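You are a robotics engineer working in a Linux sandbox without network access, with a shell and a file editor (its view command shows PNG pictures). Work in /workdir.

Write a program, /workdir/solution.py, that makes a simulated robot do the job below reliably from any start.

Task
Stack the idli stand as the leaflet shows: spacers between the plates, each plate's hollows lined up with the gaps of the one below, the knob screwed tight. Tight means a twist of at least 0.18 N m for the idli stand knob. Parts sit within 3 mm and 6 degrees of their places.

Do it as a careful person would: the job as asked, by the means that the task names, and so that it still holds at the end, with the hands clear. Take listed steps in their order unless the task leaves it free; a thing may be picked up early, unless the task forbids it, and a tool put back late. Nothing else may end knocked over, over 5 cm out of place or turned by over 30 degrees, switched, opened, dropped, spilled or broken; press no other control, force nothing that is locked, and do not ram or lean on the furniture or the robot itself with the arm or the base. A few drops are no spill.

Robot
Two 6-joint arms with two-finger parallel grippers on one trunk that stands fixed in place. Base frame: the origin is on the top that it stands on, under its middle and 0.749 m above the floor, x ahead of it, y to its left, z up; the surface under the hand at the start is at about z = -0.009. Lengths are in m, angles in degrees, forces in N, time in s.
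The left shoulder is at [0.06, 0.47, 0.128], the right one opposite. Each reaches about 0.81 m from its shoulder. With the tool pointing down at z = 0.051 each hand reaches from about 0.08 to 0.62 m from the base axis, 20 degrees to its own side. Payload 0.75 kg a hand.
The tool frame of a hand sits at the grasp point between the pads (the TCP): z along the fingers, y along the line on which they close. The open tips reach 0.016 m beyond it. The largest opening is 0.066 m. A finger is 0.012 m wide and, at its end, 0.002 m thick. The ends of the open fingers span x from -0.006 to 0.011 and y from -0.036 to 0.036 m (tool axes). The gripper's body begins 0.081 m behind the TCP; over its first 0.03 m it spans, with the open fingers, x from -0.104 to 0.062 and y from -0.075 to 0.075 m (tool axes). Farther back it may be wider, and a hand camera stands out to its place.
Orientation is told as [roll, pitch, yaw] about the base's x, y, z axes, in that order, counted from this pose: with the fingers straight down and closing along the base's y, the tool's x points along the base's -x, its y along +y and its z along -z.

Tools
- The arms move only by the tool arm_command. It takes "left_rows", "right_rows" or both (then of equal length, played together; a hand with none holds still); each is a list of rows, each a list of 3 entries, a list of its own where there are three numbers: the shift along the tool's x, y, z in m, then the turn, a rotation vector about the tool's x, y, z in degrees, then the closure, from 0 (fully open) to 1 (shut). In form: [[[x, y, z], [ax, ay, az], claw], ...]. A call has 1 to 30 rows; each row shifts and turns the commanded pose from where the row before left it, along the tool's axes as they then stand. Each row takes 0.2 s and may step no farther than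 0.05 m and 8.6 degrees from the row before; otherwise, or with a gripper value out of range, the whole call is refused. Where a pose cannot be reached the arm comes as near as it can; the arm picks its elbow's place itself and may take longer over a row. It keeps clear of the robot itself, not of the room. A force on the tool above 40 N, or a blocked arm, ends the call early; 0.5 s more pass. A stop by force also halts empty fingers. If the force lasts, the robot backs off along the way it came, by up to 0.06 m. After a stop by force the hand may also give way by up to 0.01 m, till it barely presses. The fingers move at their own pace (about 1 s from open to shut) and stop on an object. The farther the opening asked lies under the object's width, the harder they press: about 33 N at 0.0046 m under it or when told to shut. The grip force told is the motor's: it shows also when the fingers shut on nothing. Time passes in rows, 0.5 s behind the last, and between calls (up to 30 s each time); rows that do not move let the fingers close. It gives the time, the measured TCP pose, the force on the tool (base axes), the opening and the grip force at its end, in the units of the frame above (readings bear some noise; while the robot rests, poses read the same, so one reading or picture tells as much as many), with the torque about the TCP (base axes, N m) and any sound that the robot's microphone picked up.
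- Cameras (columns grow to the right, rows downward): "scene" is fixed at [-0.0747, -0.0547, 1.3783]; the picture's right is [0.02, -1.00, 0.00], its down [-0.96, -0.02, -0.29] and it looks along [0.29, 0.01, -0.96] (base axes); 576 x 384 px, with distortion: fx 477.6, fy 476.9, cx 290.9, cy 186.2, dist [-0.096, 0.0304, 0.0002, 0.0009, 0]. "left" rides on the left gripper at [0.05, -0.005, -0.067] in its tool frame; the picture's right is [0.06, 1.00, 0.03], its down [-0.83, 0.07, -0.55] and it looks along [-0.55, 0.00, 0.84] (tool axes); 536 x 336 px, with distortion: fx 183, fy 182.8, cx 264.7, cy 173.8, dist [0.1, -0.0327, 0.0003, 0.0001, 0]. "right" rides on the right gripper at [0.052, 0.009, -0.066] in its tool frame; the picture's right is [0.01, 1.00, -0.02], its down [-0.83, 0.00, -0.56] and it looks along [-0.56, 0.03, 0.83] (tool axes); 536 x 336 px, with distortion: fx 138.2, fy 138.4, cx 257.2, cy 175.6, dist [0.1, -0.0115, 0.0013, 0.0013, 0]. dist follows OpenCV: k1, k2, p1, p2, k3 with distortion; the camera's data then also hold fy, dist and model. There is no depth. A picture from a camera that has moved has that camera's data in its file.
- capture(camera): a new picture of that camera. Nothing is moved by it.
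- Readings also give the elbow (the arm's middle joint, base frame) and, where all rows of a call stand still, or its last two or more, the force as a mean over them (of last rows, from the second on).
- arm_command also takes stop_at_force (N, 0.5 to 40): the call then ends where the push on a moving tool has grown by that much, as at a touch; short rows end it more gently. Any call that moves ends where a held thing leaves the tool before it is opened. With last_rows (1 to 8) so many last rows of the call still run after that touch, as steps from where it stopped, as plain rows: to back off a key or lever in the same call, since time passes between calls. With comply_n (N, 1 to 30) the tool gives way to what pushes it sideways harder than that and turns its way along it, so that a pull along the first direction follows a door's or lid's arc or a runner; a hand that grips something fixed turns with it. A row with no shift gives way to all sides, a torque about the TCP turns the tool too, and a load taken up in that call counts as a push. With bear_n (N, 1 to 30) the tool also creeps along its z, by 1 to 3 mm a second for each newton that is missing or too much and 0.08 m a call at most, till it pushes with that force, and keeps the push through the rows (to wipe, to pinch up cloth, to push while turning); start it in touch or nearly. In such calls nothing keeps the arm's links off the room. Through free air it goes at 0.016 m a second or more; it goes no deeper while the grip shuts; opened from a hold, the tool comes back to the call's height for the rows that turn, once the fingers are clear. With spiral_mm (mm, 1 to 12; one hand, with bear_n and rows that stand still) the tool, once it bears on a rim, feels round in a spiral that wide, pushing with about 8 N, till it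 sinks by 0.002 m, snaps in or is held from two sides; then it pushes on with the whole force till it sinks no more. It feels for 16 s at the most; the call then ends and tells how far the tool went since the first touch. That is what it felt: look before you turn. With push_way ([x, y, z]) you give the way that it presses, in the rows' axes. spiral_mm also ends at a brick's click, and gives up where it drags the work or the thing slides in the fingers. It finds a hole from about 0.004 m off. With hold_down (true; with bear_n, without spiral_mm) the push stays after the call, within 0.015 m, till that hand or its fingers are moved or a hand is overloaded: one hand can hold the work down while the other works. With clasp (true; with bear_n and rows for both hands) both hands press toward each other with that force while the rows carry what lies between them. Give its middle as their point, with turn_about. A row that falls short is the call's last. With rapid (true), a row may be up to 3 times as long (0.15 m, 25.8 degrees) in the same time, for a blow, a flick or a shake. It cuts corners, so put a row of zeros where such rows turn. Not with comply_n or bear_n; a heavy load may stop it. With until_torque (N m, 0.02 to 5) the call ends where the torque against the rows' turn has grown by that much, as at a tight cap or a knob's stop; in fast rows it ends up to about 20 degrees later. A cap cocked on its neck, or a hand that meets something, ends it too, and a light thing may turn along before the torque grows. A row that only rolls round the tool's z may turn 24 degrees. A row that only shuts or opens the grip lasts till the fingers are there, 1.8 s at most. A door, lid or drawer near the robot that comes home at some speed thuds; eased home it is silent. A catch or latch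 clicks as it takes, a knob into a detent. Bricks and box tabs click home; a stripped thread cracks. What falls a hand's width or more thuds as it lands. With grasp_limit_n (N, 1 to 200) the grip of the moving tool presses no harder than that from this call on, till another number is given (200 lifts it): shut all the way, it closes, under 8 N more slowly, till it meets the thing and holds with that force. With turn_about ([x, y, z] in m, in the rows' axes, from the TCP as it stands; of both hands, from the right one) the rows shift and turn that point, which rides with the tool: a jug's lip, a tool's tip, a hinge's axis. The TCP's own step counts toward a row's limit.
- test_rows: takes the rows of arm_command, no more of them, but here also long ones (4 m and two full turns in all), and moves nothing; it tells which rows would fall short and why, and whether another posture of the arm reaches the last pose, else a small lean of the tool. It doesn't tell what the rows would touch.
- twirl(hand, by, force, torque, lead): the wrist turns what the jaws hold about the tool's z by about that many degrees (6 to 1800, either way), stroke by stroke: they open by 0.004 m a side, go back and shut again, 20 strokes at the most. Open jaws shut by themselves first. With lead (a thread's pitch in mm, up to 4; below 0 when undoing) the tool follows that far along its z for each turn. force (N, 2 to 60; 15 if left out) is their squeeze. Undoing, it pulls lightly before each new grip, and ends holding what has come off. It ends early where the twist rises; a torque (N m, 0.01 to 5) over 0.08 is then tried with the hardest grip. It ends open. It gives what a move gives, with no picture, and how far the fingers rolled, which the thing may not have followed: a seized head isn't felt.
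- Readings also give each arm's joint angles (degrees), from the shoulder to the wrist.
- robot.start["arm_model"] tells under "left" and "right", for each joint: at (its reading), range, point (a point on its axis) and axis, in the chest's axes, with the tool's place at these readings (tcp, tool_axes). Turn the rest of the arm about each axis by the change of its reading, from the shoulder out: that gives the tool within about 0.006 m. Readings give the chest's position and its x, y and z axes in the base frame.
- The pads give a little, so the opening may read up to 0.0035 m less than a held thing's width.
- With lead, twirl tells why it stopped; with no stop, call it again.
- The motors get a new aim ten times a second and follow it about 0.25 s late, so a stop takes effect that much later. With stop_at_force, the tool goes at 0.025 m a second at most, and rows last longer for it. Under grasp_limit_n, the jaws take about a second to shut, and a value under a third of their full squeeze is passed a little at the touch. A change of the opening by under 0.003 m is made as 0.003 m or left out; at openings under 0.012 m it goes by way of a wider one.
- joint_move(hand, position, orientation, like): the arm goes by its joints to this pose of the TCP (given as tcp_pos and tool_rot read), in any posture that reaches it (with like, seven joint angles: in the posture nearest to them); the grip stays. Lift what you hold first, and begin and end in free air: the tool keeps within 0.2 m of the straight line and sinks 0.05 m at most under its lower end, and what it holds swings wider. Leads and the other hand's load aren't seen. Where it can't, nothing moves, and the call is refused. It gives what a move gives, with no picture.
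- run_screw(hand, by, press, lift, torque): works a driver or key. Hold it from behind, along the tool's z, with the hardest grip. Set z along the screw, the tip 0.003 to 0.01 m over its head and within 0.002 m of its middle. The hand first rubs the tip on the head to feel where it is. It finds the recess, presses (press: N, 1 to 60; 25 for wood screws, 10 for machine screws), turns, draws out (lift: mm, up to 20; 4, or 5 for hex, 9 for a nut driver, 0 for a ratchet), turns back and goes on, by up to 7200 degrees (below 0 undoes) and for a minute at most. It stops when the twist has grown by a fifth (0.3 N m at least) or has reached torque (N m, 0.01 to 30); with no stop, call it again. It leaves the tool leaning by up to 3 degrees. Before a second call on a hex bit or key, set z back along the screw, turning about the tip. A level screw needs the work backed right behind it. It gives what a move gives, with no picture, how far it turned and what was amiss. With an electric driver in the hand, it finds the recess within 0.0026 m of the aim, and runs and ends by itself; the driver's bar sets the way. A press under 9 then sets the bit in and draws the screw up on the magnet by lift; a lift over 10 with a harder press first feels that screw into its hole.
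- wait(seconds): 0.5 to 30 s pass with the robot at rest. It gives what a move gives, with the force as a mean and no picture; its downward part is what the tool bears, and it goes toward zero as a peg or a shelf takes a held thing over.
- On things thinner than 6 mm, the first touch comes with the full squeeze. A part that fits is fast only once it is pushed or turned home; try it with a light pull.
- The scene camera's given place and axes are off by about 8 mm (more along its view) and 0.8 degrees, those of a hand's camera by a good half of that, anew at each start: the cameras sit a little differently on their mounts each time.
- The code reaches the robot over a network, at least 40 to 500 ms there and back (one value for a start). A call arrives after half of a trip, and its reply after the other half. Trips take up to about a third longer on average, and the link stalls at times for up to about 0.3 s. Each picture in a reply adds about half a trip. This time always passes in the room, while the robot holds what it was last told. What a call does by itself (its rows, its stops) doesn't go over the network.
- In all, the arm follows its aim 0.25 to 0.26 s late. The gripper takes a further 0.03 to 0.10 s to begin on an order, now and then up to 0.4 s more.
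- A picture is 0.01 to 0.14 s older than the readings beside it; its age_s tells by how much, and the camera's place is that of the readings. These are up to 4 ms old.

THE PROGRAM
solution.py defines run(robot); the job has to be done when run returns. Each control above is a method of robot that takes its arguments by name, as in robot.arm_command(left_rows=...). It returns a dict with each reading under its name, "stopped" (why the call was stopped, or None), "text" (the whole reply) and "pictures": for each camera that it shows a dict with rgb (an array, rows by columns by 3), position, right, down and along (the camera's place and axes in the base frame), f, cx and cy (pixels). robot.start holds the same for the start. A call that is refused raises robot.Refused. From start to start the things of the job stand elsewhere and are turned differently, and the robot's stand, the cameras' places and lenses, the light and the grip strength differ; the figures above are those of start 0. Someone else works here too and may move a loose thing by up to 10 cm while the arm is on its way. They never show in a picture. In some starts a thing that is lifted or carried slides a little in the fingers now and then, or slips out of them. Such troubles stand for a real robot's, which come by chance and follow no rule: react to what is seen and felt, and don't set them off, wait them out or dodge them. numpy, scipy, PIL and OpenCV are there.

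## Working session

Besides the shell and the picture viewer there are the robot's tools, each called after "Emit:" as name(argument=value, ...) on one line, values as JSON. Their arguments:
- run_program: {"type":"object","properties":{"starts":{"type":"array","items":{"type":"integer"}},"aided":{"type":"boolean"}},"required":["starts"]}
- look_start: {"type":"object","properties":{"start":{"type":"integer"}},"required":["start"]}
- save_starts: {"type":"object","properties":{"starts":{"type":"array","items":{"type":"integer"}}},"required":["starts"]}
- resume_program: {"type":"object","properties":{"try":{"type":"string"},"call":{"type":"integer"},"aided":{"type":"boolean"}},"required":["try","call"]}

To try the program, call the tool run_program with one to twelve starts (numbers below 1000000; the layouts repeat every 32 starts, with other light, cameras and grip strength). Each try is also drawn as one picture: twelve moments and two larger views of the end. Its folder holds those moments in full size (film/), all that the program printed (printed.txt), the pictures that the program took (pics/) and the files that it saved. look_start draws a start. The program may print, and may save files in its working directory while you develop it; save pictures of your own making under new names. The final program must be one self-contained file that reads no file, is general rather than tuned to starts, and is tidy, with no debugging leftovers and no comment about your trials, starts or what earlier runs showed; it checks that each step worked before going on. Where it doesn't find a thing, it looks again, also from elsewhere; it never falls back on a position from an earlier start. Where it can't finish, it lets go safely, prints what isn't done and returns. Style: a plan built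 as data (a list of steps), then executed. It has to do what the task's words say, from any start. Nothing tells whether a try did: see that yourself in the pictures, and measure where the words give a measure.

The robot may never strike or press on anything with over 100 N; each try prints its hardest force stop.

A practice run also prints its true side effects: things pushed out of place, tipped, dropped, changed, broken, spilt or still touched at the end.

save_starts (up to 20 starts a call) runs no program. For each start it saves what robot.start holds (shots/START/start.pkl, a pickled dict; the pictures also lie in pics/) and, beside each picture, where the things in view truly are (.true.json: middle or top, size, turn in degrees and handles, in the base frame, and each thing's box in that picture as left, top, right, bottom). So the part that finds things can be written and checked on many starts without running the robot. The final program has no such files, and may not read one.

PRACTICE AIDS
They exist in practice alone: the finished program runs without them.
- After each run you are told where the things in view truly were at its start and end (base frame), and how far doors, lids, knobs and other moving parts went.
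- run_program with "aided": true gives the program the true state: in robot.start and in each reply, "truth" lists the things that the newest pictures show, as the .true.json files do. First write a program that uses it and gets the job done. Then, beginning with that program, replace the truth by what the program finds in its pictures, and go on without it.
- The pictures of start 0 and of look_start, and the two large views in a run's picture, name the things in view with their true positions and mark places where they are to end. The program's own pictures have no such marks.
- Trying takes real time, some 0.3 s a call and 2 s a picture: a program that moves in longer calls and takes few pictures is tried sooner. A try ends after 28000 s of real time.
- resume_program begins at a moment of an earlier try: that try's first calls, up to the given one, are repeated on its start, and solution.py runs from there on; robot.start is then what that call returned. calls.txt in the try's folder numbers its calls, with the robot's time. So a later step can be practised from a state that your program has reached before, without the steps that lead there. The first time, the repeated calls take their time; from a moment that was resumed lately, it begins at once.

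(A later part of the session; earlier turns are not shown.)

View /workdir/v/a.png

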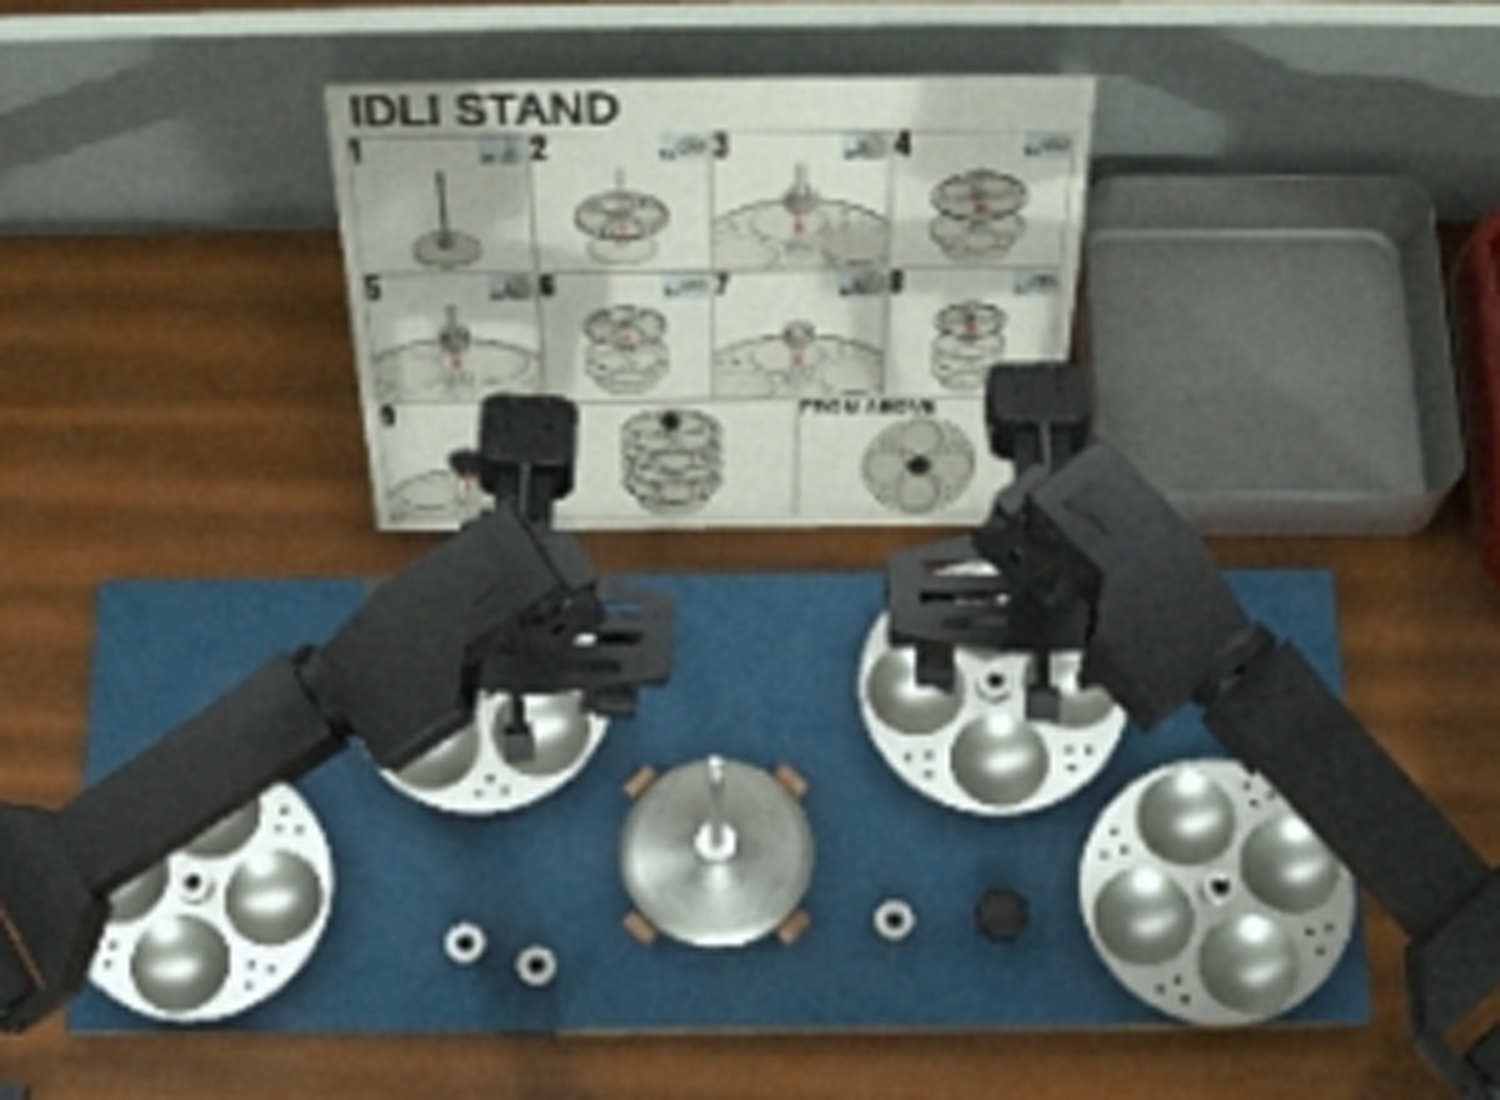

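View /workdir/v/b.png

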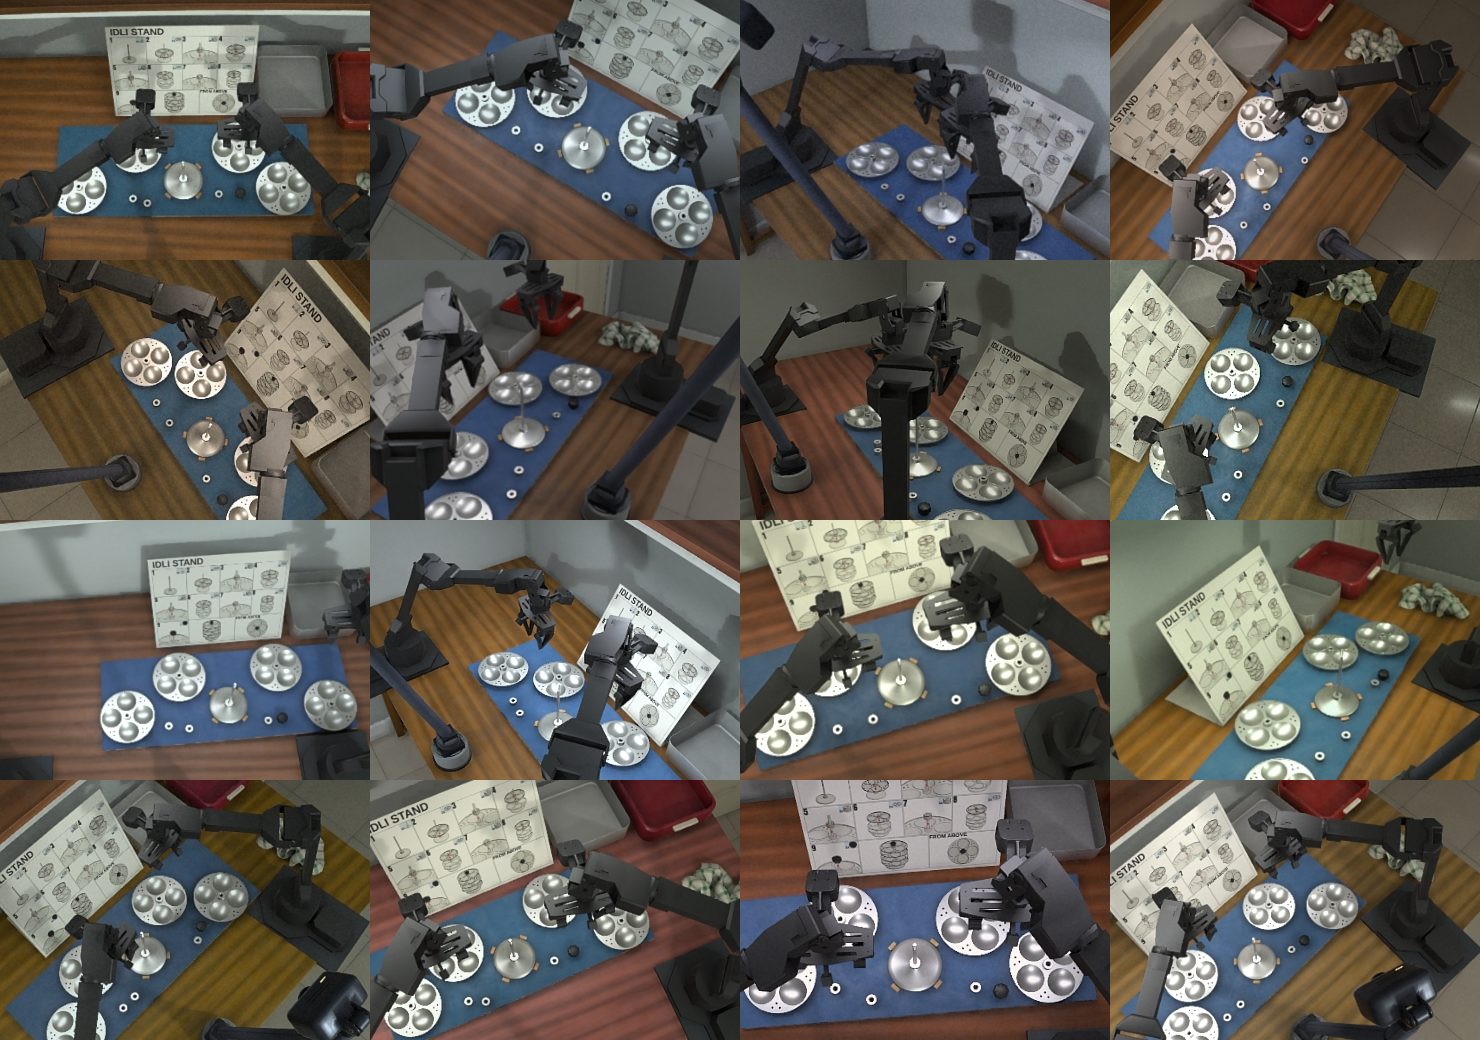

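```bash
cd /workdir && python3 -c "
import pickle, json, numpy as np
from scipy.spatial.transform import Rotation as R
np.set_printoptions(precision=3,suppress=True,linewidth=200)
R0=np.diag([-1.,1,-1])
for i in range(32):
    d=pickle.load(open(f'shots/{i}/start.pkl','rb'))
    p=d['pictures']
    s=p['scene']
    o=f'{i:2d} sc {s[\"position\"]} f{s[\"f\"]:.0f} {s[\"rgb\"].shape[:2]}'
    for h in ('left','right'):
        c=p[h]; T=R.from_euler('xyz',d[h+'_tool_rot'],degrees=True).as_matrix()@R0
        o+=f' |{h[0]} {np.array(d[h+\"_tcp_pos\"]).round(2)} f{c[\"f\"]:.0f} {c[\"rgb\"].shape[:2]} {T.T@(c[\"position\"]-d[h+\"_tcp_pos\"])} {(T.T@c[\"along\"]).round(2)}'
    print(o, d['arm_model']['left']['point'][1])
" | cut -c1-260
python3 -c "
import json, numpy as np
np.set_printoptions(precision=3,suppress=True,linewidth=200)
for i in range(32):
    d=json.load(open(f'/workdir/shots/{i}/pics/000_scene.true.json'))
    f=[t for t in d['things'] if t['name']=='idli stand foot'][0]
    a=np.radians(f['yaw']+90); M=np.array([[np.cos(a),np.sin(a)],[-np.sin(a),np.cos(a)]])
    o=f'{i:2d} {f[\"centre\"][:2]} {f[\"yaw\"]+90:.0f} {f[\"size\"][2]} {f[\"foot_top_z\"][0]} '
    for t in d['things']:
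        if t['name'] in('idli plate','steel spacer','idli stand knob'):
            o+=t['name'].split()[-1][0]+str((M@(np.array(t['centre'][:2])-f['centre'][:2])*1000).round().astype(int).tolist()).replace(' ','')+('' if t['tilt']==0 else 'T%d'%t['tilt'])
    print(o)
"
python3 -c "
import cv2, numpy as np
ims=[cv2.resize(cv2.imread(f'/workdir/shots/{i}/pics/000_{h}.png'),(536,336)) for i in range(6) for h in ('left','right')]
cv2.imwrite('/workdir/v/b.png',np.vstack([np.hstack(ims[i*3:i*3+3]) for i in range(4)]))
"
```

```text
 0 sc [-0.075 -0.055  1.378] f478 (384, 576) |l [0.35 0.07 0.22] f183 (336, 536) [ 0.05  -0.004 -0.068] [-0.55  0.    0.84] |r [ 0.37 -0.2   0.22] f138 (336, 536) [ 0.052  0.008 -0.065] [-0.56  0.03  0.83] [0.06, 0.47, 0.0]
 1 sc [ 0.049 -0.099  1.027] f391 (384, 576) |l [0.35 0.06 0.22] f197 (336, 536) [ 0.049  0.006 -0.064] [-0.64  0.1   0.77] |r [ 0.34 -0.24  0.22] f151 (336, 536) [ 0.054 -0.002 -0.071] [-0.6  -0.07  0.79] [0.06, 0.47, 0.0]
 2 sc [-0.302 -0.752  1.01 ] f492 (384, 576) |l [0.34 0.09 0.22] f151 (336, 536) [ 0.056 -0.001 -0.072] [-0.58  0.1   0.81] |r [ 0.27 -0.11  0.27] f164 (336, 536) [ 0.048  0.007 -0.066] [-0.6  -0.03  0.8 ] [0.06, 0.47, 0.0]
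 3 sc [0.094 0.066 1.05 ] f326 (384, 576) |l [0.32 0.14 0.23] f167 (336, 536) [ 0.054 -0.008 -0.072] [-0.59  0.08  0.8 ] |r [ 0.31 -0.17  0.23] f144 (336, 536) [ 0.051  0.005 -0.067] [-0.54  0.02  0.84] [0.06, 0.47, 0.0]
 4 sc [ 0.077 -0.169  1.035] f356 (384, 576) |l [0.32 0.14 0.22] f134 (336, 536) [ 0.051 -0.005 -0.067] [-0.65  0.    0.76] |r [ 0.32 -0.14  0.22] f148 (336, 536) [ 0.055  0.002 -0.07 ] [-0.61 -0.03  0.79] [0.06, 0.47, 0.0]
 5 sc [-0.158  0.489  0.725] f385 (384, 576) |l [0.35 0.04 0.22] f145 (336, 536) [ 0.054  0.004 -0.067] [-0.53  0.09  0.84] |r [ 0.37 -0.31  0.22] f166 (336, 536) [ 0.055  0.008 -0.068] [-0.53  0.    0.85] [0.06, 0.47, 0.0]
 6 sc [-0.234 -1.046  0.76 ] f487 (384, 576) |l [0.29 0.   0.22] f171 (336, 536) [ 0.048 -0.003 -0.07 ] [-0.58  0.    0.81] |r [ 0.28 -0.21  0.3 ] f134 (336, 536) [ 0.046  0.    -0.065] [-0.55 -0.01  0.84] [0.06, 0.47, 0.0]
 7 sc [0.11  0.191 1.058] f376 (384, 576) |l [0.34 0.09 0.22] f160 (336, 536) [ 0.049 -0.002 -0.072] [-0.63  0.01  0.78] |r [ 0.28 -0.22  0.3 ] f162 (336, 536) [ 0.053  0.005 -0.069] [-0.63 -0.1   0.77] [0.06, 0.47, 0.0]
 8 sc [-0.086 -0.002  1.138] f393 (384, 576) |l [0.4  0.47 0.29] f158 (336, 536) [ 0.053 -0.002 -0.069] [-0.55  0.04  0.83] |r [ 0.33 -0.43  0.3 ] f158 (336, 536) [ 0.053  0.004 -0.07 ] [-0.55 -0.02  0.84] [0.06, 0.47, 0.0]
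 9 sc [-0.224 -0.822  1.09 ] f473 (384, 576) |l [0.34 0.08 0.22] f188 (336, 536) [ 0.047 -0.003 -0.066] [-0.61  0.07  0.79] |r [ 0.32 -0.27  0.29] f133 (336, 536) [ 0.056  0.001 -0.068] [-0.62 -0.02  0.78] [0.06, 0.47, 0.0]
10 sc [ 0.014 -0.073  1.047] f436 (384, 576) |l [0.29 0.   0.22] f140 (336, 536) [ 0.049 -0.007 -0.07 ] [-0.55 -0.03  0.83] |r [ 0.27 -0.23  0.33] f153 (336, 536) [ 0.052 -0.003 -0.066] [-0.6   0.03  0.8 ] [0.06, 0.47, 0.0]
11 sc [-0.111  0.573  0.861] f441 (384, 576) |l [0.39 0.47 0.2 ] f130 (336, 536) [ 0.053 -0.005 -0.071] [-0.52  0.06  0.85] |r [ 0.32 -0.44  0.31] f177 (336, 536) [ 0.048 -0.004 -0.068] [-0.63  0.02  0.78] [0.06, 0.47, 0.0]
12 sc [-0.044  0.26   1.345] f478 (384, 576) |l [0.28 0.05 0.26] f151 (336, 536) [ 0.056  0.    -0.071] [-0.6   0.07  0.8 ] |r [ 0.39 -0.26  0.23] f149 (336, 536) [ 0.052 -0.    -0.065] [-0.54 -0.08  0.84] [0.06, 0.47, 0.0]
13 sc [0.067 0.015 1.049] f403 (384, 576) |l [0.33 0.13 0.22] f186 (336, 536) [ 0.05  -0.    -0.071] [-0.63  0.05  0.78] |r [ 0.3  -0.18  0.25] f134 (336, 536) [ 0.052 -0.001 -0.069] [-0.54 -0.04  0.84] [0.06, 0.47, 0.0]
14 sc [ 0.096 -0.131  1.029] f487 (384, 576) |l [0.29 0.01 0.21] f175 (336, 536) [ 0.044 -0.008 -0.066] [-0.59  0.04  0.8 ] |r [ 0.32 -0.27  0.29] f183 (336, 536) [ 0.044  0.007 -0.065] [-0.5  -0.02  0.86] [0.06, 0.47, 0.0]
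15 sc [-0.16   0.232  1.321] f473 (384, 576) |l [0.34 0.11 0.22] f181 (336, 536) [ 0.053 -0.007 -0.066] [-0.59  0.02  0.81] |r [ 0.36 -0.21  0.22] f157 (336, 536) [ 0.052  0.002 -0.069] [-0.52 -0.02  0.86] [0.06, 0.47, 0.0]
16 sc [ 0.046 -0.09   1.036] f416 (384, 576) |l [0.35 0.05 0.22] f175 (336, 536) [ 0.053 -0.008 -0.068] [-0.63  0.03  0.78] |r [ 0.31 -0.28  0.26] f168 (336, 536) [ 0.05  -0.004 -0.069] [-0.6  -0.08  0.79] [0.06, 0.47, 0.0]
17 sc [-0.091  0.074  1.023] f398 (384, 576) |l [0.33 0.11 0.22] f134 (336, 536) [ 0.053 -0.005 -0.071] [-0.58  0.05  0.81] |r [ 0.31 -0.17  0.24] f175 (336, 536) [ 0.047 -0.002 -0.064] [-0.54  0.02  0.84] [0.06, 0.47, 0.0]
18 sc [ 0.034 -0.201  1.145] f502 (384, 576) |l [0.39 0.47 0.2 ] f151 (336, 536) [ 0.057 -0.003 -0.071] [-0.56  0.06  0.83] |r [ 0.32 -0.44  0.33] f217 (336, 536) [ 0.045  0.008 -0.064] [-0.63  0.03  0.78] [0.06, 0.47, 0.0]
19 sc [0.023 0.006 1.158] f412 (384, 576) |l [0.4  0.47 0.28] f163 (336, 536) [ 0.055 -0.    -0.07 ] [-0.62  0.02  0.78] |r [ 0.3  -0.44  0.28] f200 (336, 536) [ 0.045  0.005 -0.066] [-0.61 -0.02  0.79] [0.06, 0.47, 0.0]
20 sc [-0.244  0.314  0.838] f424 (384, 576) |l [0.34 0.09 0.22] f184 (336, 536) [ 0.044 -0.003 -0.066] [-0.64 -0.01  0.77] |r [ 0.32 -0.14  0.24] f183 (336, 536) [ 0.048 -0.003 -0.067] [-0.63 -0.06  0.77] [0.06, 0.47, 0.0]
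21 sc [-0.249  0.564  1.161] f482 (384, 576) |l [0.34 0.09 0.22] f169 (336, 536) [ 0.054 -0.005 -0.071] [-0.59 -0.03  0.81] |r [ 0.31 -0.16  0.22] f182 (336, 536) [ 0.053 -0.004 -0.069] [-0.58 -0.07  0.81] [0.06, 0.47, 0.0]
22 sc [ 0.037 -0.045  1.043] f386 (384, 576) |l [0.29 0.01 0.22] f188 (336, 536) [ 0.05   0.005 -0.07 ] [-0.53  0.06  0.85] |r [ 0.3  -0.3   0.34] f144 (336, 536) [ 0.051 -0.    -0.068] [-0.57  0.01  0.82] [0.06, 0.47, 0.0]
23 sc [ 0.082 -0.01   1.056] f396 (384, 576) |l [0.35 0.07 0.22] f138 (336, 536) [ 0.051 -0.004 -0.066] [-0.64  0.05  0.77] |r [ 0.32 -0.27  0.3 ] f161 (336, 536) [ 0.048  0.007 -0.066] [-0.58  0.02  0.81] [0.06, 0.47, 0.0]
24 sc [ 0.06  -0.114  1.056] f392 (384, 576) |l [0.34 0.08 0.22] f170 (336, 536) [ 0.056 -0.001 -0.068] [-0.5   0.04  0.86] |r [ 0.39 -0.27  0.22] f172 (336, 536) [ 0.049 -0.001 -0.069] [-0.53  0.03  0.84] [0.06, 0.47, 0.0]
25 sc [-0.043  0.07   1.031] f413 (384, 576) |l [0.34 0.08 0.22] f148 (336, 536) [ 0.051 -0.001 -0.068] [-0.57  0.02  0.82] |r [ 0.38 -0.26  0.22] f157 (336, 536) [ 0.051  0.009 -0.067] [-0.62 -0.    0.78] [0.06, 0.47, 0.0]
26 sc [-0.027 -0.039  1.376] f473 (384, 576) |l [0.29 0.03 0.26] f173 (336, 536) [ 0.049 -0.003 -0.066] [-0.52  0.09  0.85] |r [ 0.29 -0.21  0.32] f130 (336, 536) [ 0.048  0.003 -0.065] [-0.63 -0.05  0.78] [0.06, 0.47, 0.0]
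27 sc [-0.048  0.002  1.014] f386 (384, 576) |l [ 0.29 -0.    0.22] f163 (336, 536) [ 0.048 -0.002 -0.069] [-0.62  0.03  0.78] |r [ 0.3  -0.29  0.32] f154 (336, 536) [ 0.05   0.001 -0.065] [-0.57 -0.01  0.82] [0.06, 0.47, 0.0]
28 sc [ 0.016 -0.315  1.029] f487 (384, 576) |l [0.29 0.01 0.22] f209 (336, 536) [ 0.048  0.001 -0.072] [-0.61  0.05  0.79] |r [ 0.36 -0.36  0.28] f201 (336, 536) [ 0.055  0.008 -0.069] [-0.61 -0.    0.8 ] [0.06, 0.47, 0.0]
29 sc [-0.223  0.113  1.435] f468 (384, 576) |l [0.39 0.47 0.2 ] f176 (336, 536) [ 0.045 -0.005 -0.066] [-0.63  0.    0.78] |r [ 0.28 -0.39  0.35] f145 (336, 536) [ 0.056  0.001 -0.07 ] [-0.58 -0.01  0.82] [0.06, 0.47, 0.0]
30 sc [-0.011  0.172  1.006] f374 (384, 576) |l [0.34 0.08 0.22] f184 (336, 536) [ 0.049 -0.007 -0.067] [-0.63  0.01  0.78] |r [ 0.36 -0.22  0.23] f163 (336, 536) [ 0.046  0.007 -0.068] [-0.51 -0.09  0.85] [0.06, 0.47, 0.0]
31 sc [-0.377  0.692  1.028] f482 (384, 576) |l [0.34 0.1  0.22] f146 (336, 536) [ 0.05  -0.004 -0.07 ] [-0.63  0.09  0.77] |r [ 0.31 -0.16  0.22] f159 (336, 536) [ 0.046 -0.    -0.065] [-0.61  0.02  0.79] [0.06, 0.47, 0.0]
 0 [0.321, -0.04] 2 0.179 0.002 p[-22,310]s[-57,148]p[103,-168]s[-70,106]p[104,143]s[-43,-105]p[-26,-295]k[-41,-167]
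 1 [0.328, -0.054] -5 0.18 0.008 p[-18,299]s[-53,177]p[107,-140]s[-62,100]p[104,144]s[-83,-116]p[-27,-310]k[-83,-187]
 2 [0.285, -0.016] 5 0.181 0.007 p[-20,301]s[-66,178]p[116,-156]s[-59,114]p[111,163]s[-58,-97]p[-7,-306]k[-47,-151]
 3 [0.323, -0.023] 6 0.177 0.011 p[-15,294]s[-53,168]p[110,-152]s[-80,80]p[94,146]s[-93,-114]p[-49,-295]k[-66,-178]
 4 [0.262, -0.032] 4 0.173 0.004 p[-13,298]s[-60,172]p[95,-146]s[-62,98]p[101,171]s[-67,-100]p[-30,-280]k[-64,-175]
 5 [0.288, -0.092] 3 0.175 0.003 p[-23,310]s[-85,185]p[119,-145]s[-61,116]p[99,153]s[-44,-100]p[-16,-271]k[-64,-164]
 6 [0.309, -0.117] -3 0.171 0.008 p[-16,298]s[-52,144]p[111,-150]s[-69,104]p[94,147]s[-73,-119]p[-31,-288]k[-73,-178]
 7 [0.32, -0.061] -5 0.185 0.011 p[-11,324]s[-61,189]p[98,-147]s[-61,119]p[118,145]s[-76,-123]p[-23,-327]k[-64,-193]
 8 [0.28, -0.171] 1 0.179 0.005 p[-9,305]s[-50,185]p[108,-164]s[-64,125]p[104,140]s[-61,-111]p[-31,-309]k[-59,-154]
 9 [0.304, -0.093] -2 0.184 0.004 p[-18,305]s[-62,160]p[117,-150]s[-70,104]p[110,163]s[-67,-126]p[-34,-313]k[-51,-173]
10 [0.294, -0.109] 3 0.18 0.011 p[-13,305]s[-70,178]p[124,-153]s[-70,91]p[94,158]s[-82,-115]p[-40,-291]k[-79,-188]
11 [0.287, -0.159] 7 0.18 0.008 p[-12,313]s[-46,188]p[102,-169]s[-72,100]p[112,165]s[-63,-110]p[-5,-307]k[-72,-149]
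12 [0.315, -0.06] -5 0.185 0.011 p[-16,298]s[-65,158]p[94,-155]s[-65,111]p[89,151]s[-80,-139]p[-36,-292]k[-59,-179]
13 [0.333, -0.025] 1 0.174 0.004 p[-11,297]s[-58,155]p[109,-156]s[-77,113]p[78,142]s[-50,-93]p[-24,-303]k[-47,-150]
14 [0.313, -0.131] 3 0.179 0.002 p[-1,292]s[-38,172]p[89,-134]s[-67,98]p[110,153]s[-59,-123]p[-24,-280]k[-72,-174]
15 [0.265, -0.026] 5 0.177 0.002 p[-22,285]s[-63,179]p[101,-152]s[-62,126]p[105,167]s[-50,-97]p[-38,-291]k[-57,-145]
16 [0.326, -0.084] -3 0.179 0.006 p[-7,301]s[-63,165]p[96,-139]s[-56,117]p[108,149]s[-72,-133]p[-2,-289]k[-57,-179]
17 [0.245, -0.024] 7 0.181 0.003 p[-8,311]s[-81,166]p[107,-162]s[-56,100]p[98,170]s[-49,-113]p[-33,-291]k[-50,-165]
18 [0.274, -0.186] 2 0.175 0.003 p[-14,317]s[-60,165]p[109,-157]s[-64,97]p[101,167]s[-94,-118]p[-31,-307]k[-89,-164]
19 [0.29, -0.172] -1 0.177 0.005 p[-15,310]s[-66,186]p[106,-150]s[-51,135]p[96,143]s[-60,-122]p[-28,-297]k[-63,-180]
20 [0.237, -0.025] 6 0.177 0.004 p[-10,290]s[-54,149]p[96,-144]s[-59,105]p[102,151]s[-73,-126]p[-23,-282]k[-83,-188]
21 [0.32, -0.023] 1 0.184 0.009 p[-9,307]s[-57,183]p[97,-159]s[-68,140]p[90,147]s[-70,-119]p[-12,-313]k[-54,-168]
22 [0.29, -0.15] 6 0.182 0.003 p[-16,310]s[-63,189]p[97,-141]s[-66,136]p[107,175]s[-78,-131]p[-41,-306]k[-43,-160]
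23 [0.33, -0.085] -5 0.178 0.008 p[-15,308]s[-48,164]p[110,-161]s[-54,110]p[92,143]s[-75,-128]p[-37,-307]k[-70,-176]
24 [0.303, -0.055] -3 0.173 0.008 p[-16,300]s[-53,172]p[97,-144]s[-66,118]p[92,133]s[-67,-88]p[-15,-301]k[-44,-152]
25 [0.325, -0.086] -6 0.183 0.009 p[-30,326]s[-63,179]p[108,-175]s[-73,89]p[103,146]s[-58,-119]p[-43,-305]k[-51,-182]
26 [0.317, -0.091] -7 0.178 0.011 p[-5,293]s[-50,188]p[96,-141]s[-58,113]p[84,145]s[-54,-96]p[2,-286]k[-90,-167]
27 [0.294, -0.108] 5 0.178 0.007 p[-20,312]s[-57,189]p[109,-170]s[-53,117]p[104,147]s[-81,-116]p[-31,-287]k[-70,-187]
28 [0.3, -0.158] 4 0.183 0.005 p[-8,306]s[-63,191]p[100,-146]s[-65,108]p[99,166]s[-83,-114]p[-6,-309]k[-58,-169]
29 [0.313, -0.189] 2 0.182 0.004 p[-21,318]s[-57,177]p[95,-138]s[-63,134]p[72,160]s[-65,-124]p[-39,-313]k[-65,-188]
30 [0.308, -0.051] 5 0.174 0.011 p[-10,305]s[-61,163]p[103,-131]s[-65,112]p[81,141]s[-56,-93]p[-41,-288]k[-59,-144]
31 [0.249, -0.023] 6 0.183 0.007 p[-41,306]s[-59,153]p[98,-174]s[-61,90]p[111,171]s[-49,-116]p[-41,-290]k[-50,-175]
```

View /workdir/v/b.png

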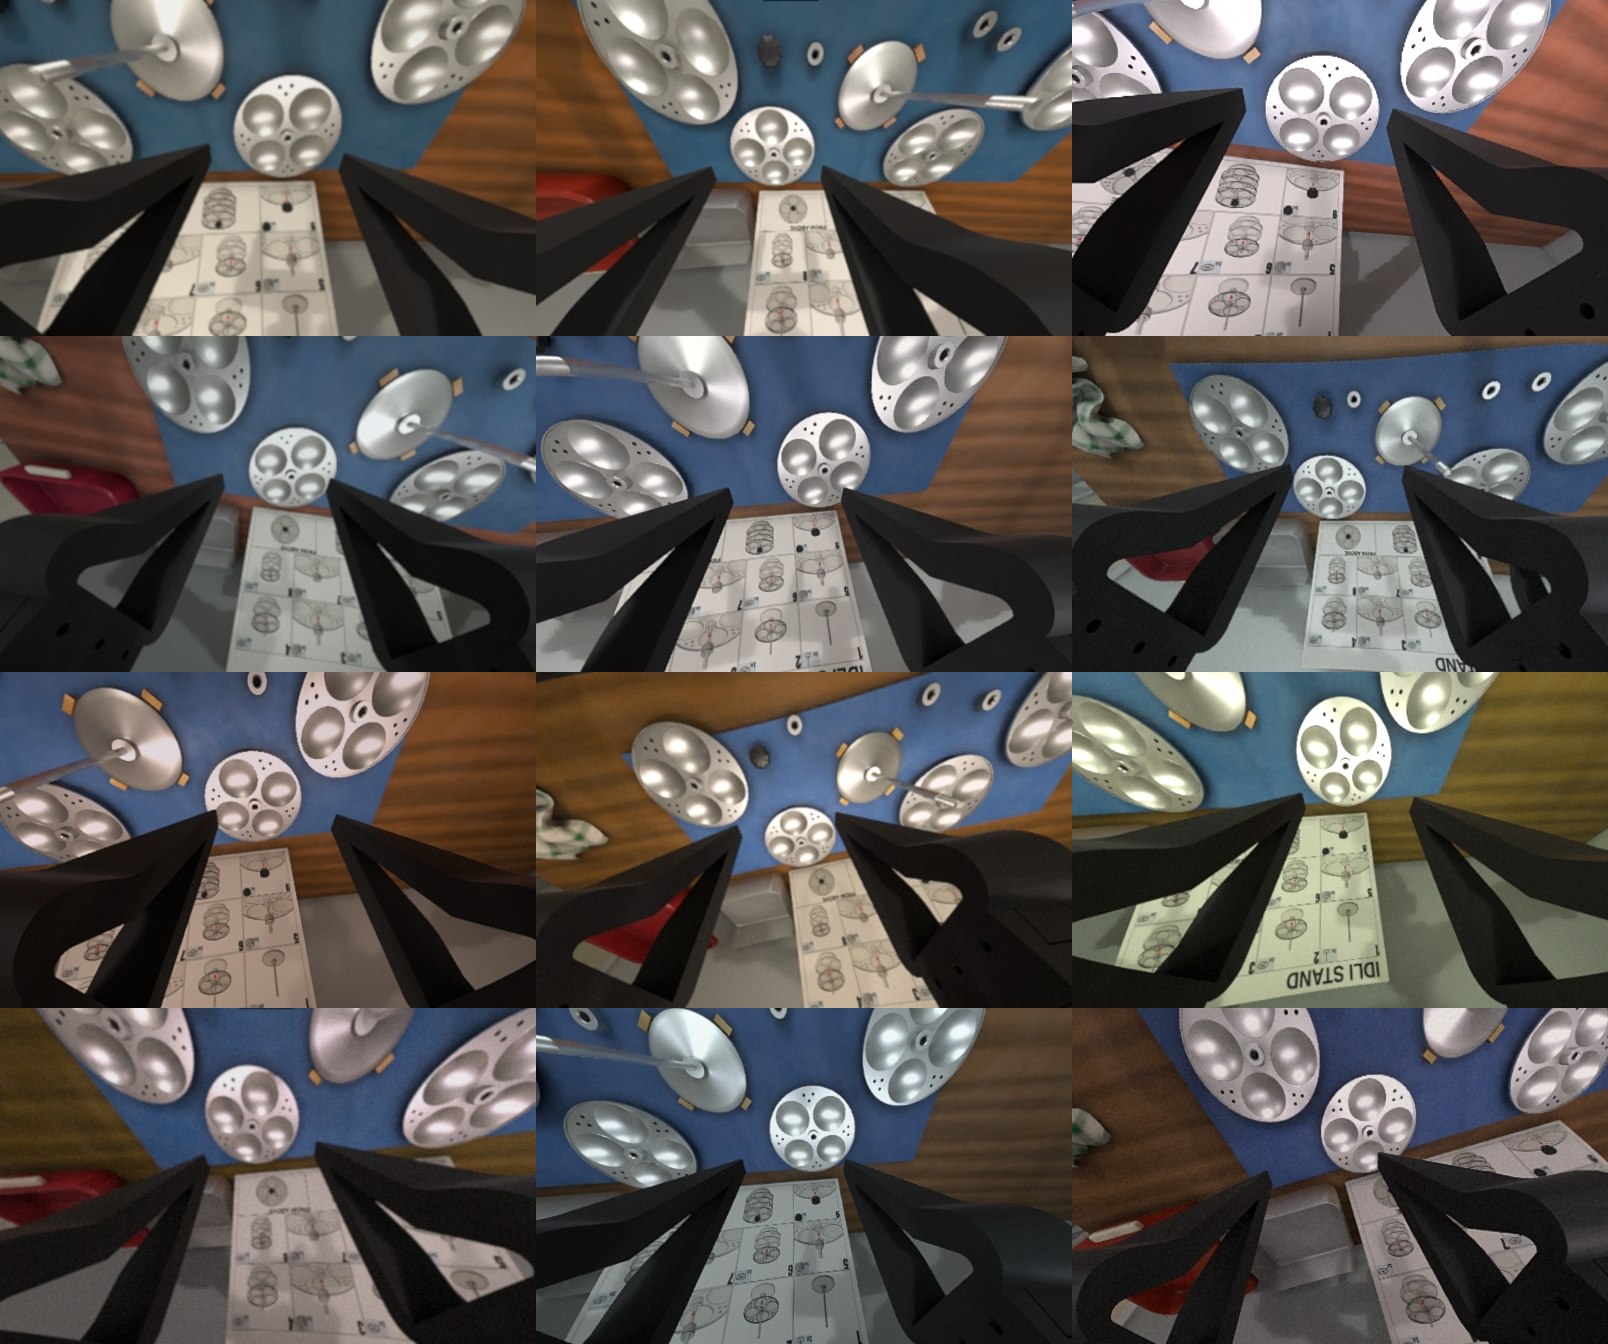

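Emit:
look_start(start=11)

```text
t: 0.0
left_tcp_pos: [0.3937, 0.4682, 0.2016]
left_tool_rot: [0.1, 1.2, -0.1]
left_wrist_force: [-0.2, -0.5, 0.5]
left_ft_torque: [0.0, 0.0, -0.02]
left_opening: 0.0659
left_gripper_force: 0.0
left_joint angles: [0.3, -3.8, 0.0, 99.5, -0.1, 85.5, 0.2]
left_elbow: [0.0991, 0.4699, 0.4311]
right_tcp_pos: [0.3194, -0.4366, 0.3095]
right_tool_rot: [-0.3, 1.0, 0.0]
right_wrist_force: [-0.1, 0.8, 0.1]
right_ft_torque: [0.01, -0.01, -0.04]
right_opening: 0.0659
right_gripper_force: 0.1
right_joint angles: [7.5, -15.9, 0.0, 91.2, -0.2, 105.8, 7.4]
right_elbow: [0.0349, -0.473, 0.4328]
chest position: [0.0001, 0.0002, 0.1279]
chest axes: [[1.0, 0.0001, 0.0], [-0.0001, 1.0, 0.0], [0.0, 0.0, 1.0]]
pictures: runs/003_start11/pics/000_scene.png, runs/003_start11/pics/000_right.png, runs/003_start11/pics/000_left.png
```

```bash
cd /workdir && python3 -c "
import cv2, numpy as np
im=cv2.imread('runs/003_start11/pics/000_scene.png')
a=cv2.resize(im,None,fx=2,fy=2,interpolation=cv2.INTER_CUBIC)
im=cv2.imread('shots/9/pics/000_scene.png')[50:178,200:392]
b=cv2.resize(im,None,fx=6,fy=6,interpolation=cv2.INTER_CUBIC)
b=(255*(b/255.)**0.6).astype(np.uint8)
cv2.imwrite('v/a.png',np.vstack([a,b]))
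"
```

```text
(no output)
```

View /workdir/v/a.png

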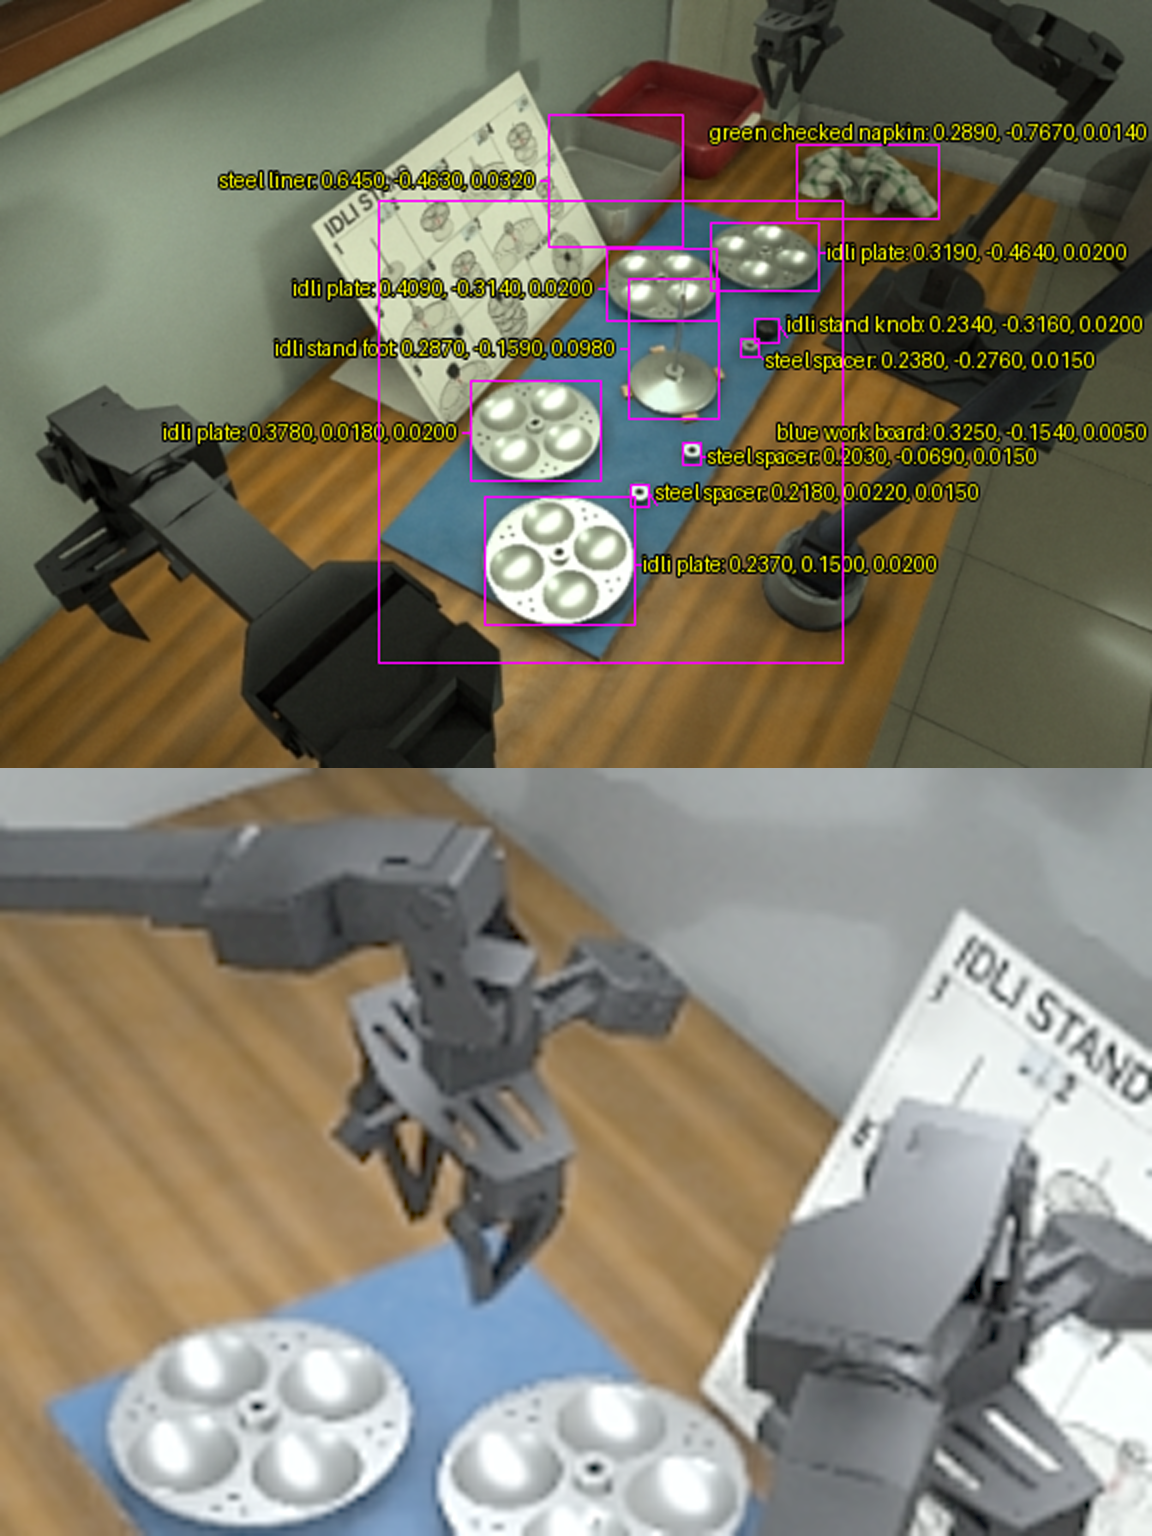

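```bash
mkdir -p /workdir/dev && cd /workdir && cat > dev/base.py <<'EOF'
import numpy as np, cv2, pickle, os, time
from scipy.spatial.transform import Rotation as Rot
np.set_printoptions(precision=4, suppress=True, linewidth=200)
R0 = np.diag([-1., 1, -1])
def rpy(a): return Rot.from_euler('xyz', a, degrees=True).as_matrix() @ R0
def to_rpy(R): return Rot.from_matrix(R @ R0).as_euler('xyz', degrees=True)
class Arm:
    def __init__(s, robot, hand):
        s.robot, s.h = robot, hand
        s.take(robot.start); s.cp, s.cR = s.p.copy(), s.R.copy(); s.claw = 0.
    def take(s, r):
        s.r = r; s.p = np.array(r[s.h + '_tcp_pos']); s.R = rpy(r[s.h + '_tool_rot'])
    def rows(s, p, R, step=0.03, ang=7):
        rv = Rot.from_matrix(s.cR.T @ R).as_rotvec(degrees=True)
        n = int(max(1, np.ceil(np.linalg.norm(p - s.cp) / step), np.ceil(np.linalg.norm(rv) / ang)))
        out = []; Q = s.cR
        for i in range(n):
            out.append([(Q.T @ (p - s.cp) / n).tolist(), (rv / n).tolist(), s.claw])
            Q = Q @ Rot.from_rotvec(rv / n, degrees=True).as_matrix()
        return out
    def go(s, p=None, R=None, step=0.03, ang=7, still=0, **kw):
        p = s.cp if p is None else np.array(p, float); R = s.cR if R is None else R
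        rows = s.rows(p, R, step, ang) + [[[0, 0, 0], [0, 0, 0], s.claw]] * still
        for i in range(0, len(rows), 30):
            s.take(s.robot.arm_command(**{s.h + '_rows': rows[i:i + 30]}, **kw))
        s.cp, s.cR = p, R
        s.show()
        return s.r
    def show(s):
        r = s.r
        print(s.h[0], 't', r['t'], 'cmd', s.cp, to_rpy(s.cR).round(1), 'err', ((s.p - s.cp) * 1000).round(1), Rot.from_matrix(s.R @ s.cR.T).as_rotvec(degrees=True).round(1), 'F', r[s.h + '_wrist_force'], r[s.h + '_ft_torque'], 'op', r[s.h + '_opening'], r[s.h + '_gripper_force'], 'q', r[s.h + '_joint angles'], r['stopped'])
EOF
cat > dev/e1.py <<'EOF'
def run(robot):
    print(os.getcwd(), [a for a in dir(robot) if not a.startswith('_')])
    print(robot.start['truth'])
    L, Rr = Arm(robot, 'left'), Arm(robot, 'right')
    r = L.go()
    print(r['text']); print(r.keys(), r['pictures'].keys())
    L.go(); L.go()
    L.go(L.cp + [0, 0, 0.05])
    for d in ([1,0,0],[0,1,0],[0,0,1]):
        for k in range(4): L.go(L.cp + 0.001 * np.array(d))
        for k in range(4): L.go(L.cp - 0.001 * np.array(d))
    L.go([0.30, 0.25, 0.15], rpy([0, 0, -45]))
    L.go([0.288, 0.269, 0.07], rpy([0, -40, -45])); r = robot.capture(camera='left'); print(r['text'], r.keys())
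    robot.capture(camera='scene')
    L.go([0.288, 0.269, 0.045], rpy([0, -40, -45])); robot.capture(camera='left')
    L.go([0.288, 0.269, 0.05], rpy([0, 0, -45])); robot.capture(camera='left')
    L.go([0.288, 0.269, 0.05], rpy([0, 25, -45])); robot.capture(camera='left')
    L.go([0.288, 0.269, 0.25], rpy([0, 0, -60]))
    L.go([0.321, -0.04, 0.25], rpy([0, -40, -60])); robot.capture(camera='left')
    L.go([0.321, -0.04, 0.205], rpy([0, -40, -60])); robot.capture(camera='left'); robot.capture(camera='scene')
    Rr.go([0.286, -0.208, 0.06], rpy([0, 0, 0])); robot.capture(camera='right')
    Rr.go([0.286, -0.208, 0.05], rpy([0, 25, 0])); robot.capture(camera='right')
    Rr.go([0.2, -0.2, 0.1], rpy([0, -45, 30]))
    Rr.go([0.23, -0.17, 0.03], rpy([0, -45, 30])); robot.capture(camera='right')
EOF
cat dev/base.py dev/e1.py > solution.py
```

```text
(no output)
```

Emit:
run_program(starts=[0], aided=true)

```text
start 0: the program ran to its end; ended at 51 s after 51 calls; force stops 0; side effects: none; picture: runs/004_start0/film.png
truly, at the start (base frame, m): idli plate middle [0.288, 0.269, 0.014], turned -51.0 degrees; steel spacer middle [0.259, 0.106, 0.009], turned -147.0 degrees; idli plate middle [0.43, -0.204, 0.014], turned -41.0 degrees; steel spacer middle [0.247, 0.063, 0.009], turned -134.0 degrees; idli plate middle [0.42, 0.107, 0.014], turned 9.0 degrees; steel spacer middle [0.282, -0.146, 0.009], turned 102.0 degrees; idli plate middle [0.305, -0.336, 0.014], turned 67.0 degrees; idli stand knob middle [0.286, -0.208, 0.015], turned -128.0 degrees; idli stand foot middle [0.321, -0.04, 0.092], turned -88.0 degrees; blue work board middle [0.359, -0.038, 0.0], turned -88.0 degrees; idli stand leaflet middle [0.634, -0.027, 0.124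], turned -88.0 degrees; steel liner middle [0.653, -0.371, 0.024], turned -88.0 degrees
truly, at the end (base frame, m): idli plate middle [0.288, 0.269, 0.014], turned -51.0 degrees; steel spacer middle [0.259, 0.106, 0.009], turned -147.0 degrees; idli plate middle [0.43, -0.204, 0.014], turned -41.0 degrees; steel spacer middle [0.247, 0.063, 0.009], turned -134.0 degrees; idli plate middle [0.42, 0.107, 0.014], turned 9.0 degrees; steel spacer middle [0.282, -0.146, 0.009], turned 102.0 degrees; idli plate middle [0.305, -0.336, 0.014], turned 67.0 degrees; idli stand knob middle [0.286, -0.208, 0.015], turned -128.0 degrees; idli stand foot middle [0.321, -0.04, 0.092], turned -88.0 degrees; blue work board middle [0.359, -0.038, 0.0], turned -88.0 degrees; idli stand leaflet middle [0.634, -0.027, 0.124], turned -88.0 degrees
7.8, 2.5] [-0.01, 0.02, -0.04] op 0.0661 0.1 q [54.6, 39.8, 0.0, 22.7, 0.0, 119.5, 54.2] None
l t 28.0 cmd [0.3  0.25 0.15] [  0.   0. -45.] err [ 0.5 -0.6  1. ] [-0.1  0.2  0.2] F [3.3, -5.1, 1.2] [0.05, 0.01, 0.05] op 0.0661 0.1 q [42.4, -4.1, 0.0, 109.8, 0.2, 74.4, -2.5] None
l t 30.1 cmd [0.288 0.269 0.07 ] [  0. -40. -45.] err [-0.8 -1.6  3.6] [-0.7 -0.3 -0.3] F [1.9, -2.7, 0.7] [0.01, 0.09, -0.05] op 0.0661 0.0 q [38.9, -19.4, 0.0, 152.7, 34.8, 7.7, -39.3] None
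taken dict_keys(['stopped', 'text', 'taken', 'truth', 'pictures'])
l t 32.1 cmd [0.288 0.269 0.045] [  0. -40. -45.] err [ 2.3 -1.4  7.8] [-0.6 -0.9 -1.1] F [-1.0, -1.5, 1.8] [0.05, -0.01, 0.07] op 0.0661 0.0 q [38.0, -14.3, 0.0, 154.4, 98.3, 5.2, -104.6] None
l t 33.3 cmd [0.288 0.269 0.05 ] [  0.   0. -45.] err [ 0.2 -0.3  0. ] [-28.9 -27.9  -0.3] F [-2.6, 0.5, -0.4] [0.02, -0.06, -0.02] op 0.0661 0.0 q [37.9, -14.1, 0.0, 154.4, 90.0, 5.3, -95.6] None
l t 34.8 cmd [0.288 0.269 0.05 ] [  0.  25. -45.] err [-1.2  2.9 -2.1] [-45.5 -44.9   0.4] F [-2.3, 2.4, -0.6] [-0.03, 0.01, -0.1] op 0.0661 0.1 q [38.0, -14.2, 0.0, 154.3, 75.1, 4.9, -80.2] None
l t 37.3 cmd [0.288 0.269 0.25 ] [  0.   0. -60.] err [ -91.3   94.2 -135.9] [-42.  -39.3   3.8] F [1.8, 1.2, 2.0] [0.02, 0.05, 0.08] op 0.0661 0.1 q [-34.6, -76.3, 0.0, 173.1, 58.2, 77.4, -101.1] None
l t 39.4 cmd [ 0.321 -0.04   0.25 ] [  0. -40. -60.] err [-129.1  376.9 -114.4] [-13.  -19.6   7.6] F [-3.3, 4.2, -2.9] [0.11, 0.08, -0.07] op 0.0661 0.1 q [34.0, -82.0, 0.0, 172.0, 21.3, 30.2, -34.3] None
l t 41.5 cmd [ 0.321 -0.04   0.205] [  0. -40. -60.] err [-116.2  368.8  -95.5] [-13.1 -20.6   7.2] F [1.5, -0.9, 1.9] [-0.05, -0.05, 0.07] op 0.0661 0.1 q [33.9, -70.7, 0.0, 176.8, 43.3, 15.5, -58.6] None
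r t 43.9 cmd [ 0.286 -0.208  0.06 ] [0. 0. 0.] err [3.4 2.7 0. ] [ 0.3 -0.4 -0.2] F [2.6, 2.2, 0.3] [-0.01, 0.03, 0.06] op 0.0661 0.0 q [49.1, 6.8, 0.0, 115.3, -0.1, 57.5, 49.3] None
r t 45.8 cmd [ 0.286 -0.208  0.05 ] [ 0. 25.  0.] err [-0.6  0.2  0.7] [-0.1 -0.6  0. ] F [-5.6, -3.8, 0.1] [-0.05, -0.08, -0.05] op 0.0661 0.1 q [40.5, 18.5, 0.0, 104.0, 15.9, 77.2, 34.1] None
r t 49.1 cmd [ 0.2 -0.2  0.1] [  0. -45.  30.] err [3.9 2.5 1.2] [-0.1 -0.5 -0.5] F [1.4, 4.4, -1.0] [-0.01, 0.06, 0.05] op 0.0661 0.1 q [84.3, -16.4, 0.0, 145.9, -64.2, 40.4, 102.2] None
r t 50.4 cmd [ 0.23 -0.17  0.03] [  0. -45.  30.] err [ 0.1 -2.3  1.7] [-0.2 -0.6  0.2] F [-3.0, -3.8, 2.0] [-0.03, -0.05, -0.04] op 0.0661 0.1 q [78.4, 2.3, 0.0, 145.4, -92.1, 32.3, 130.5] None
```

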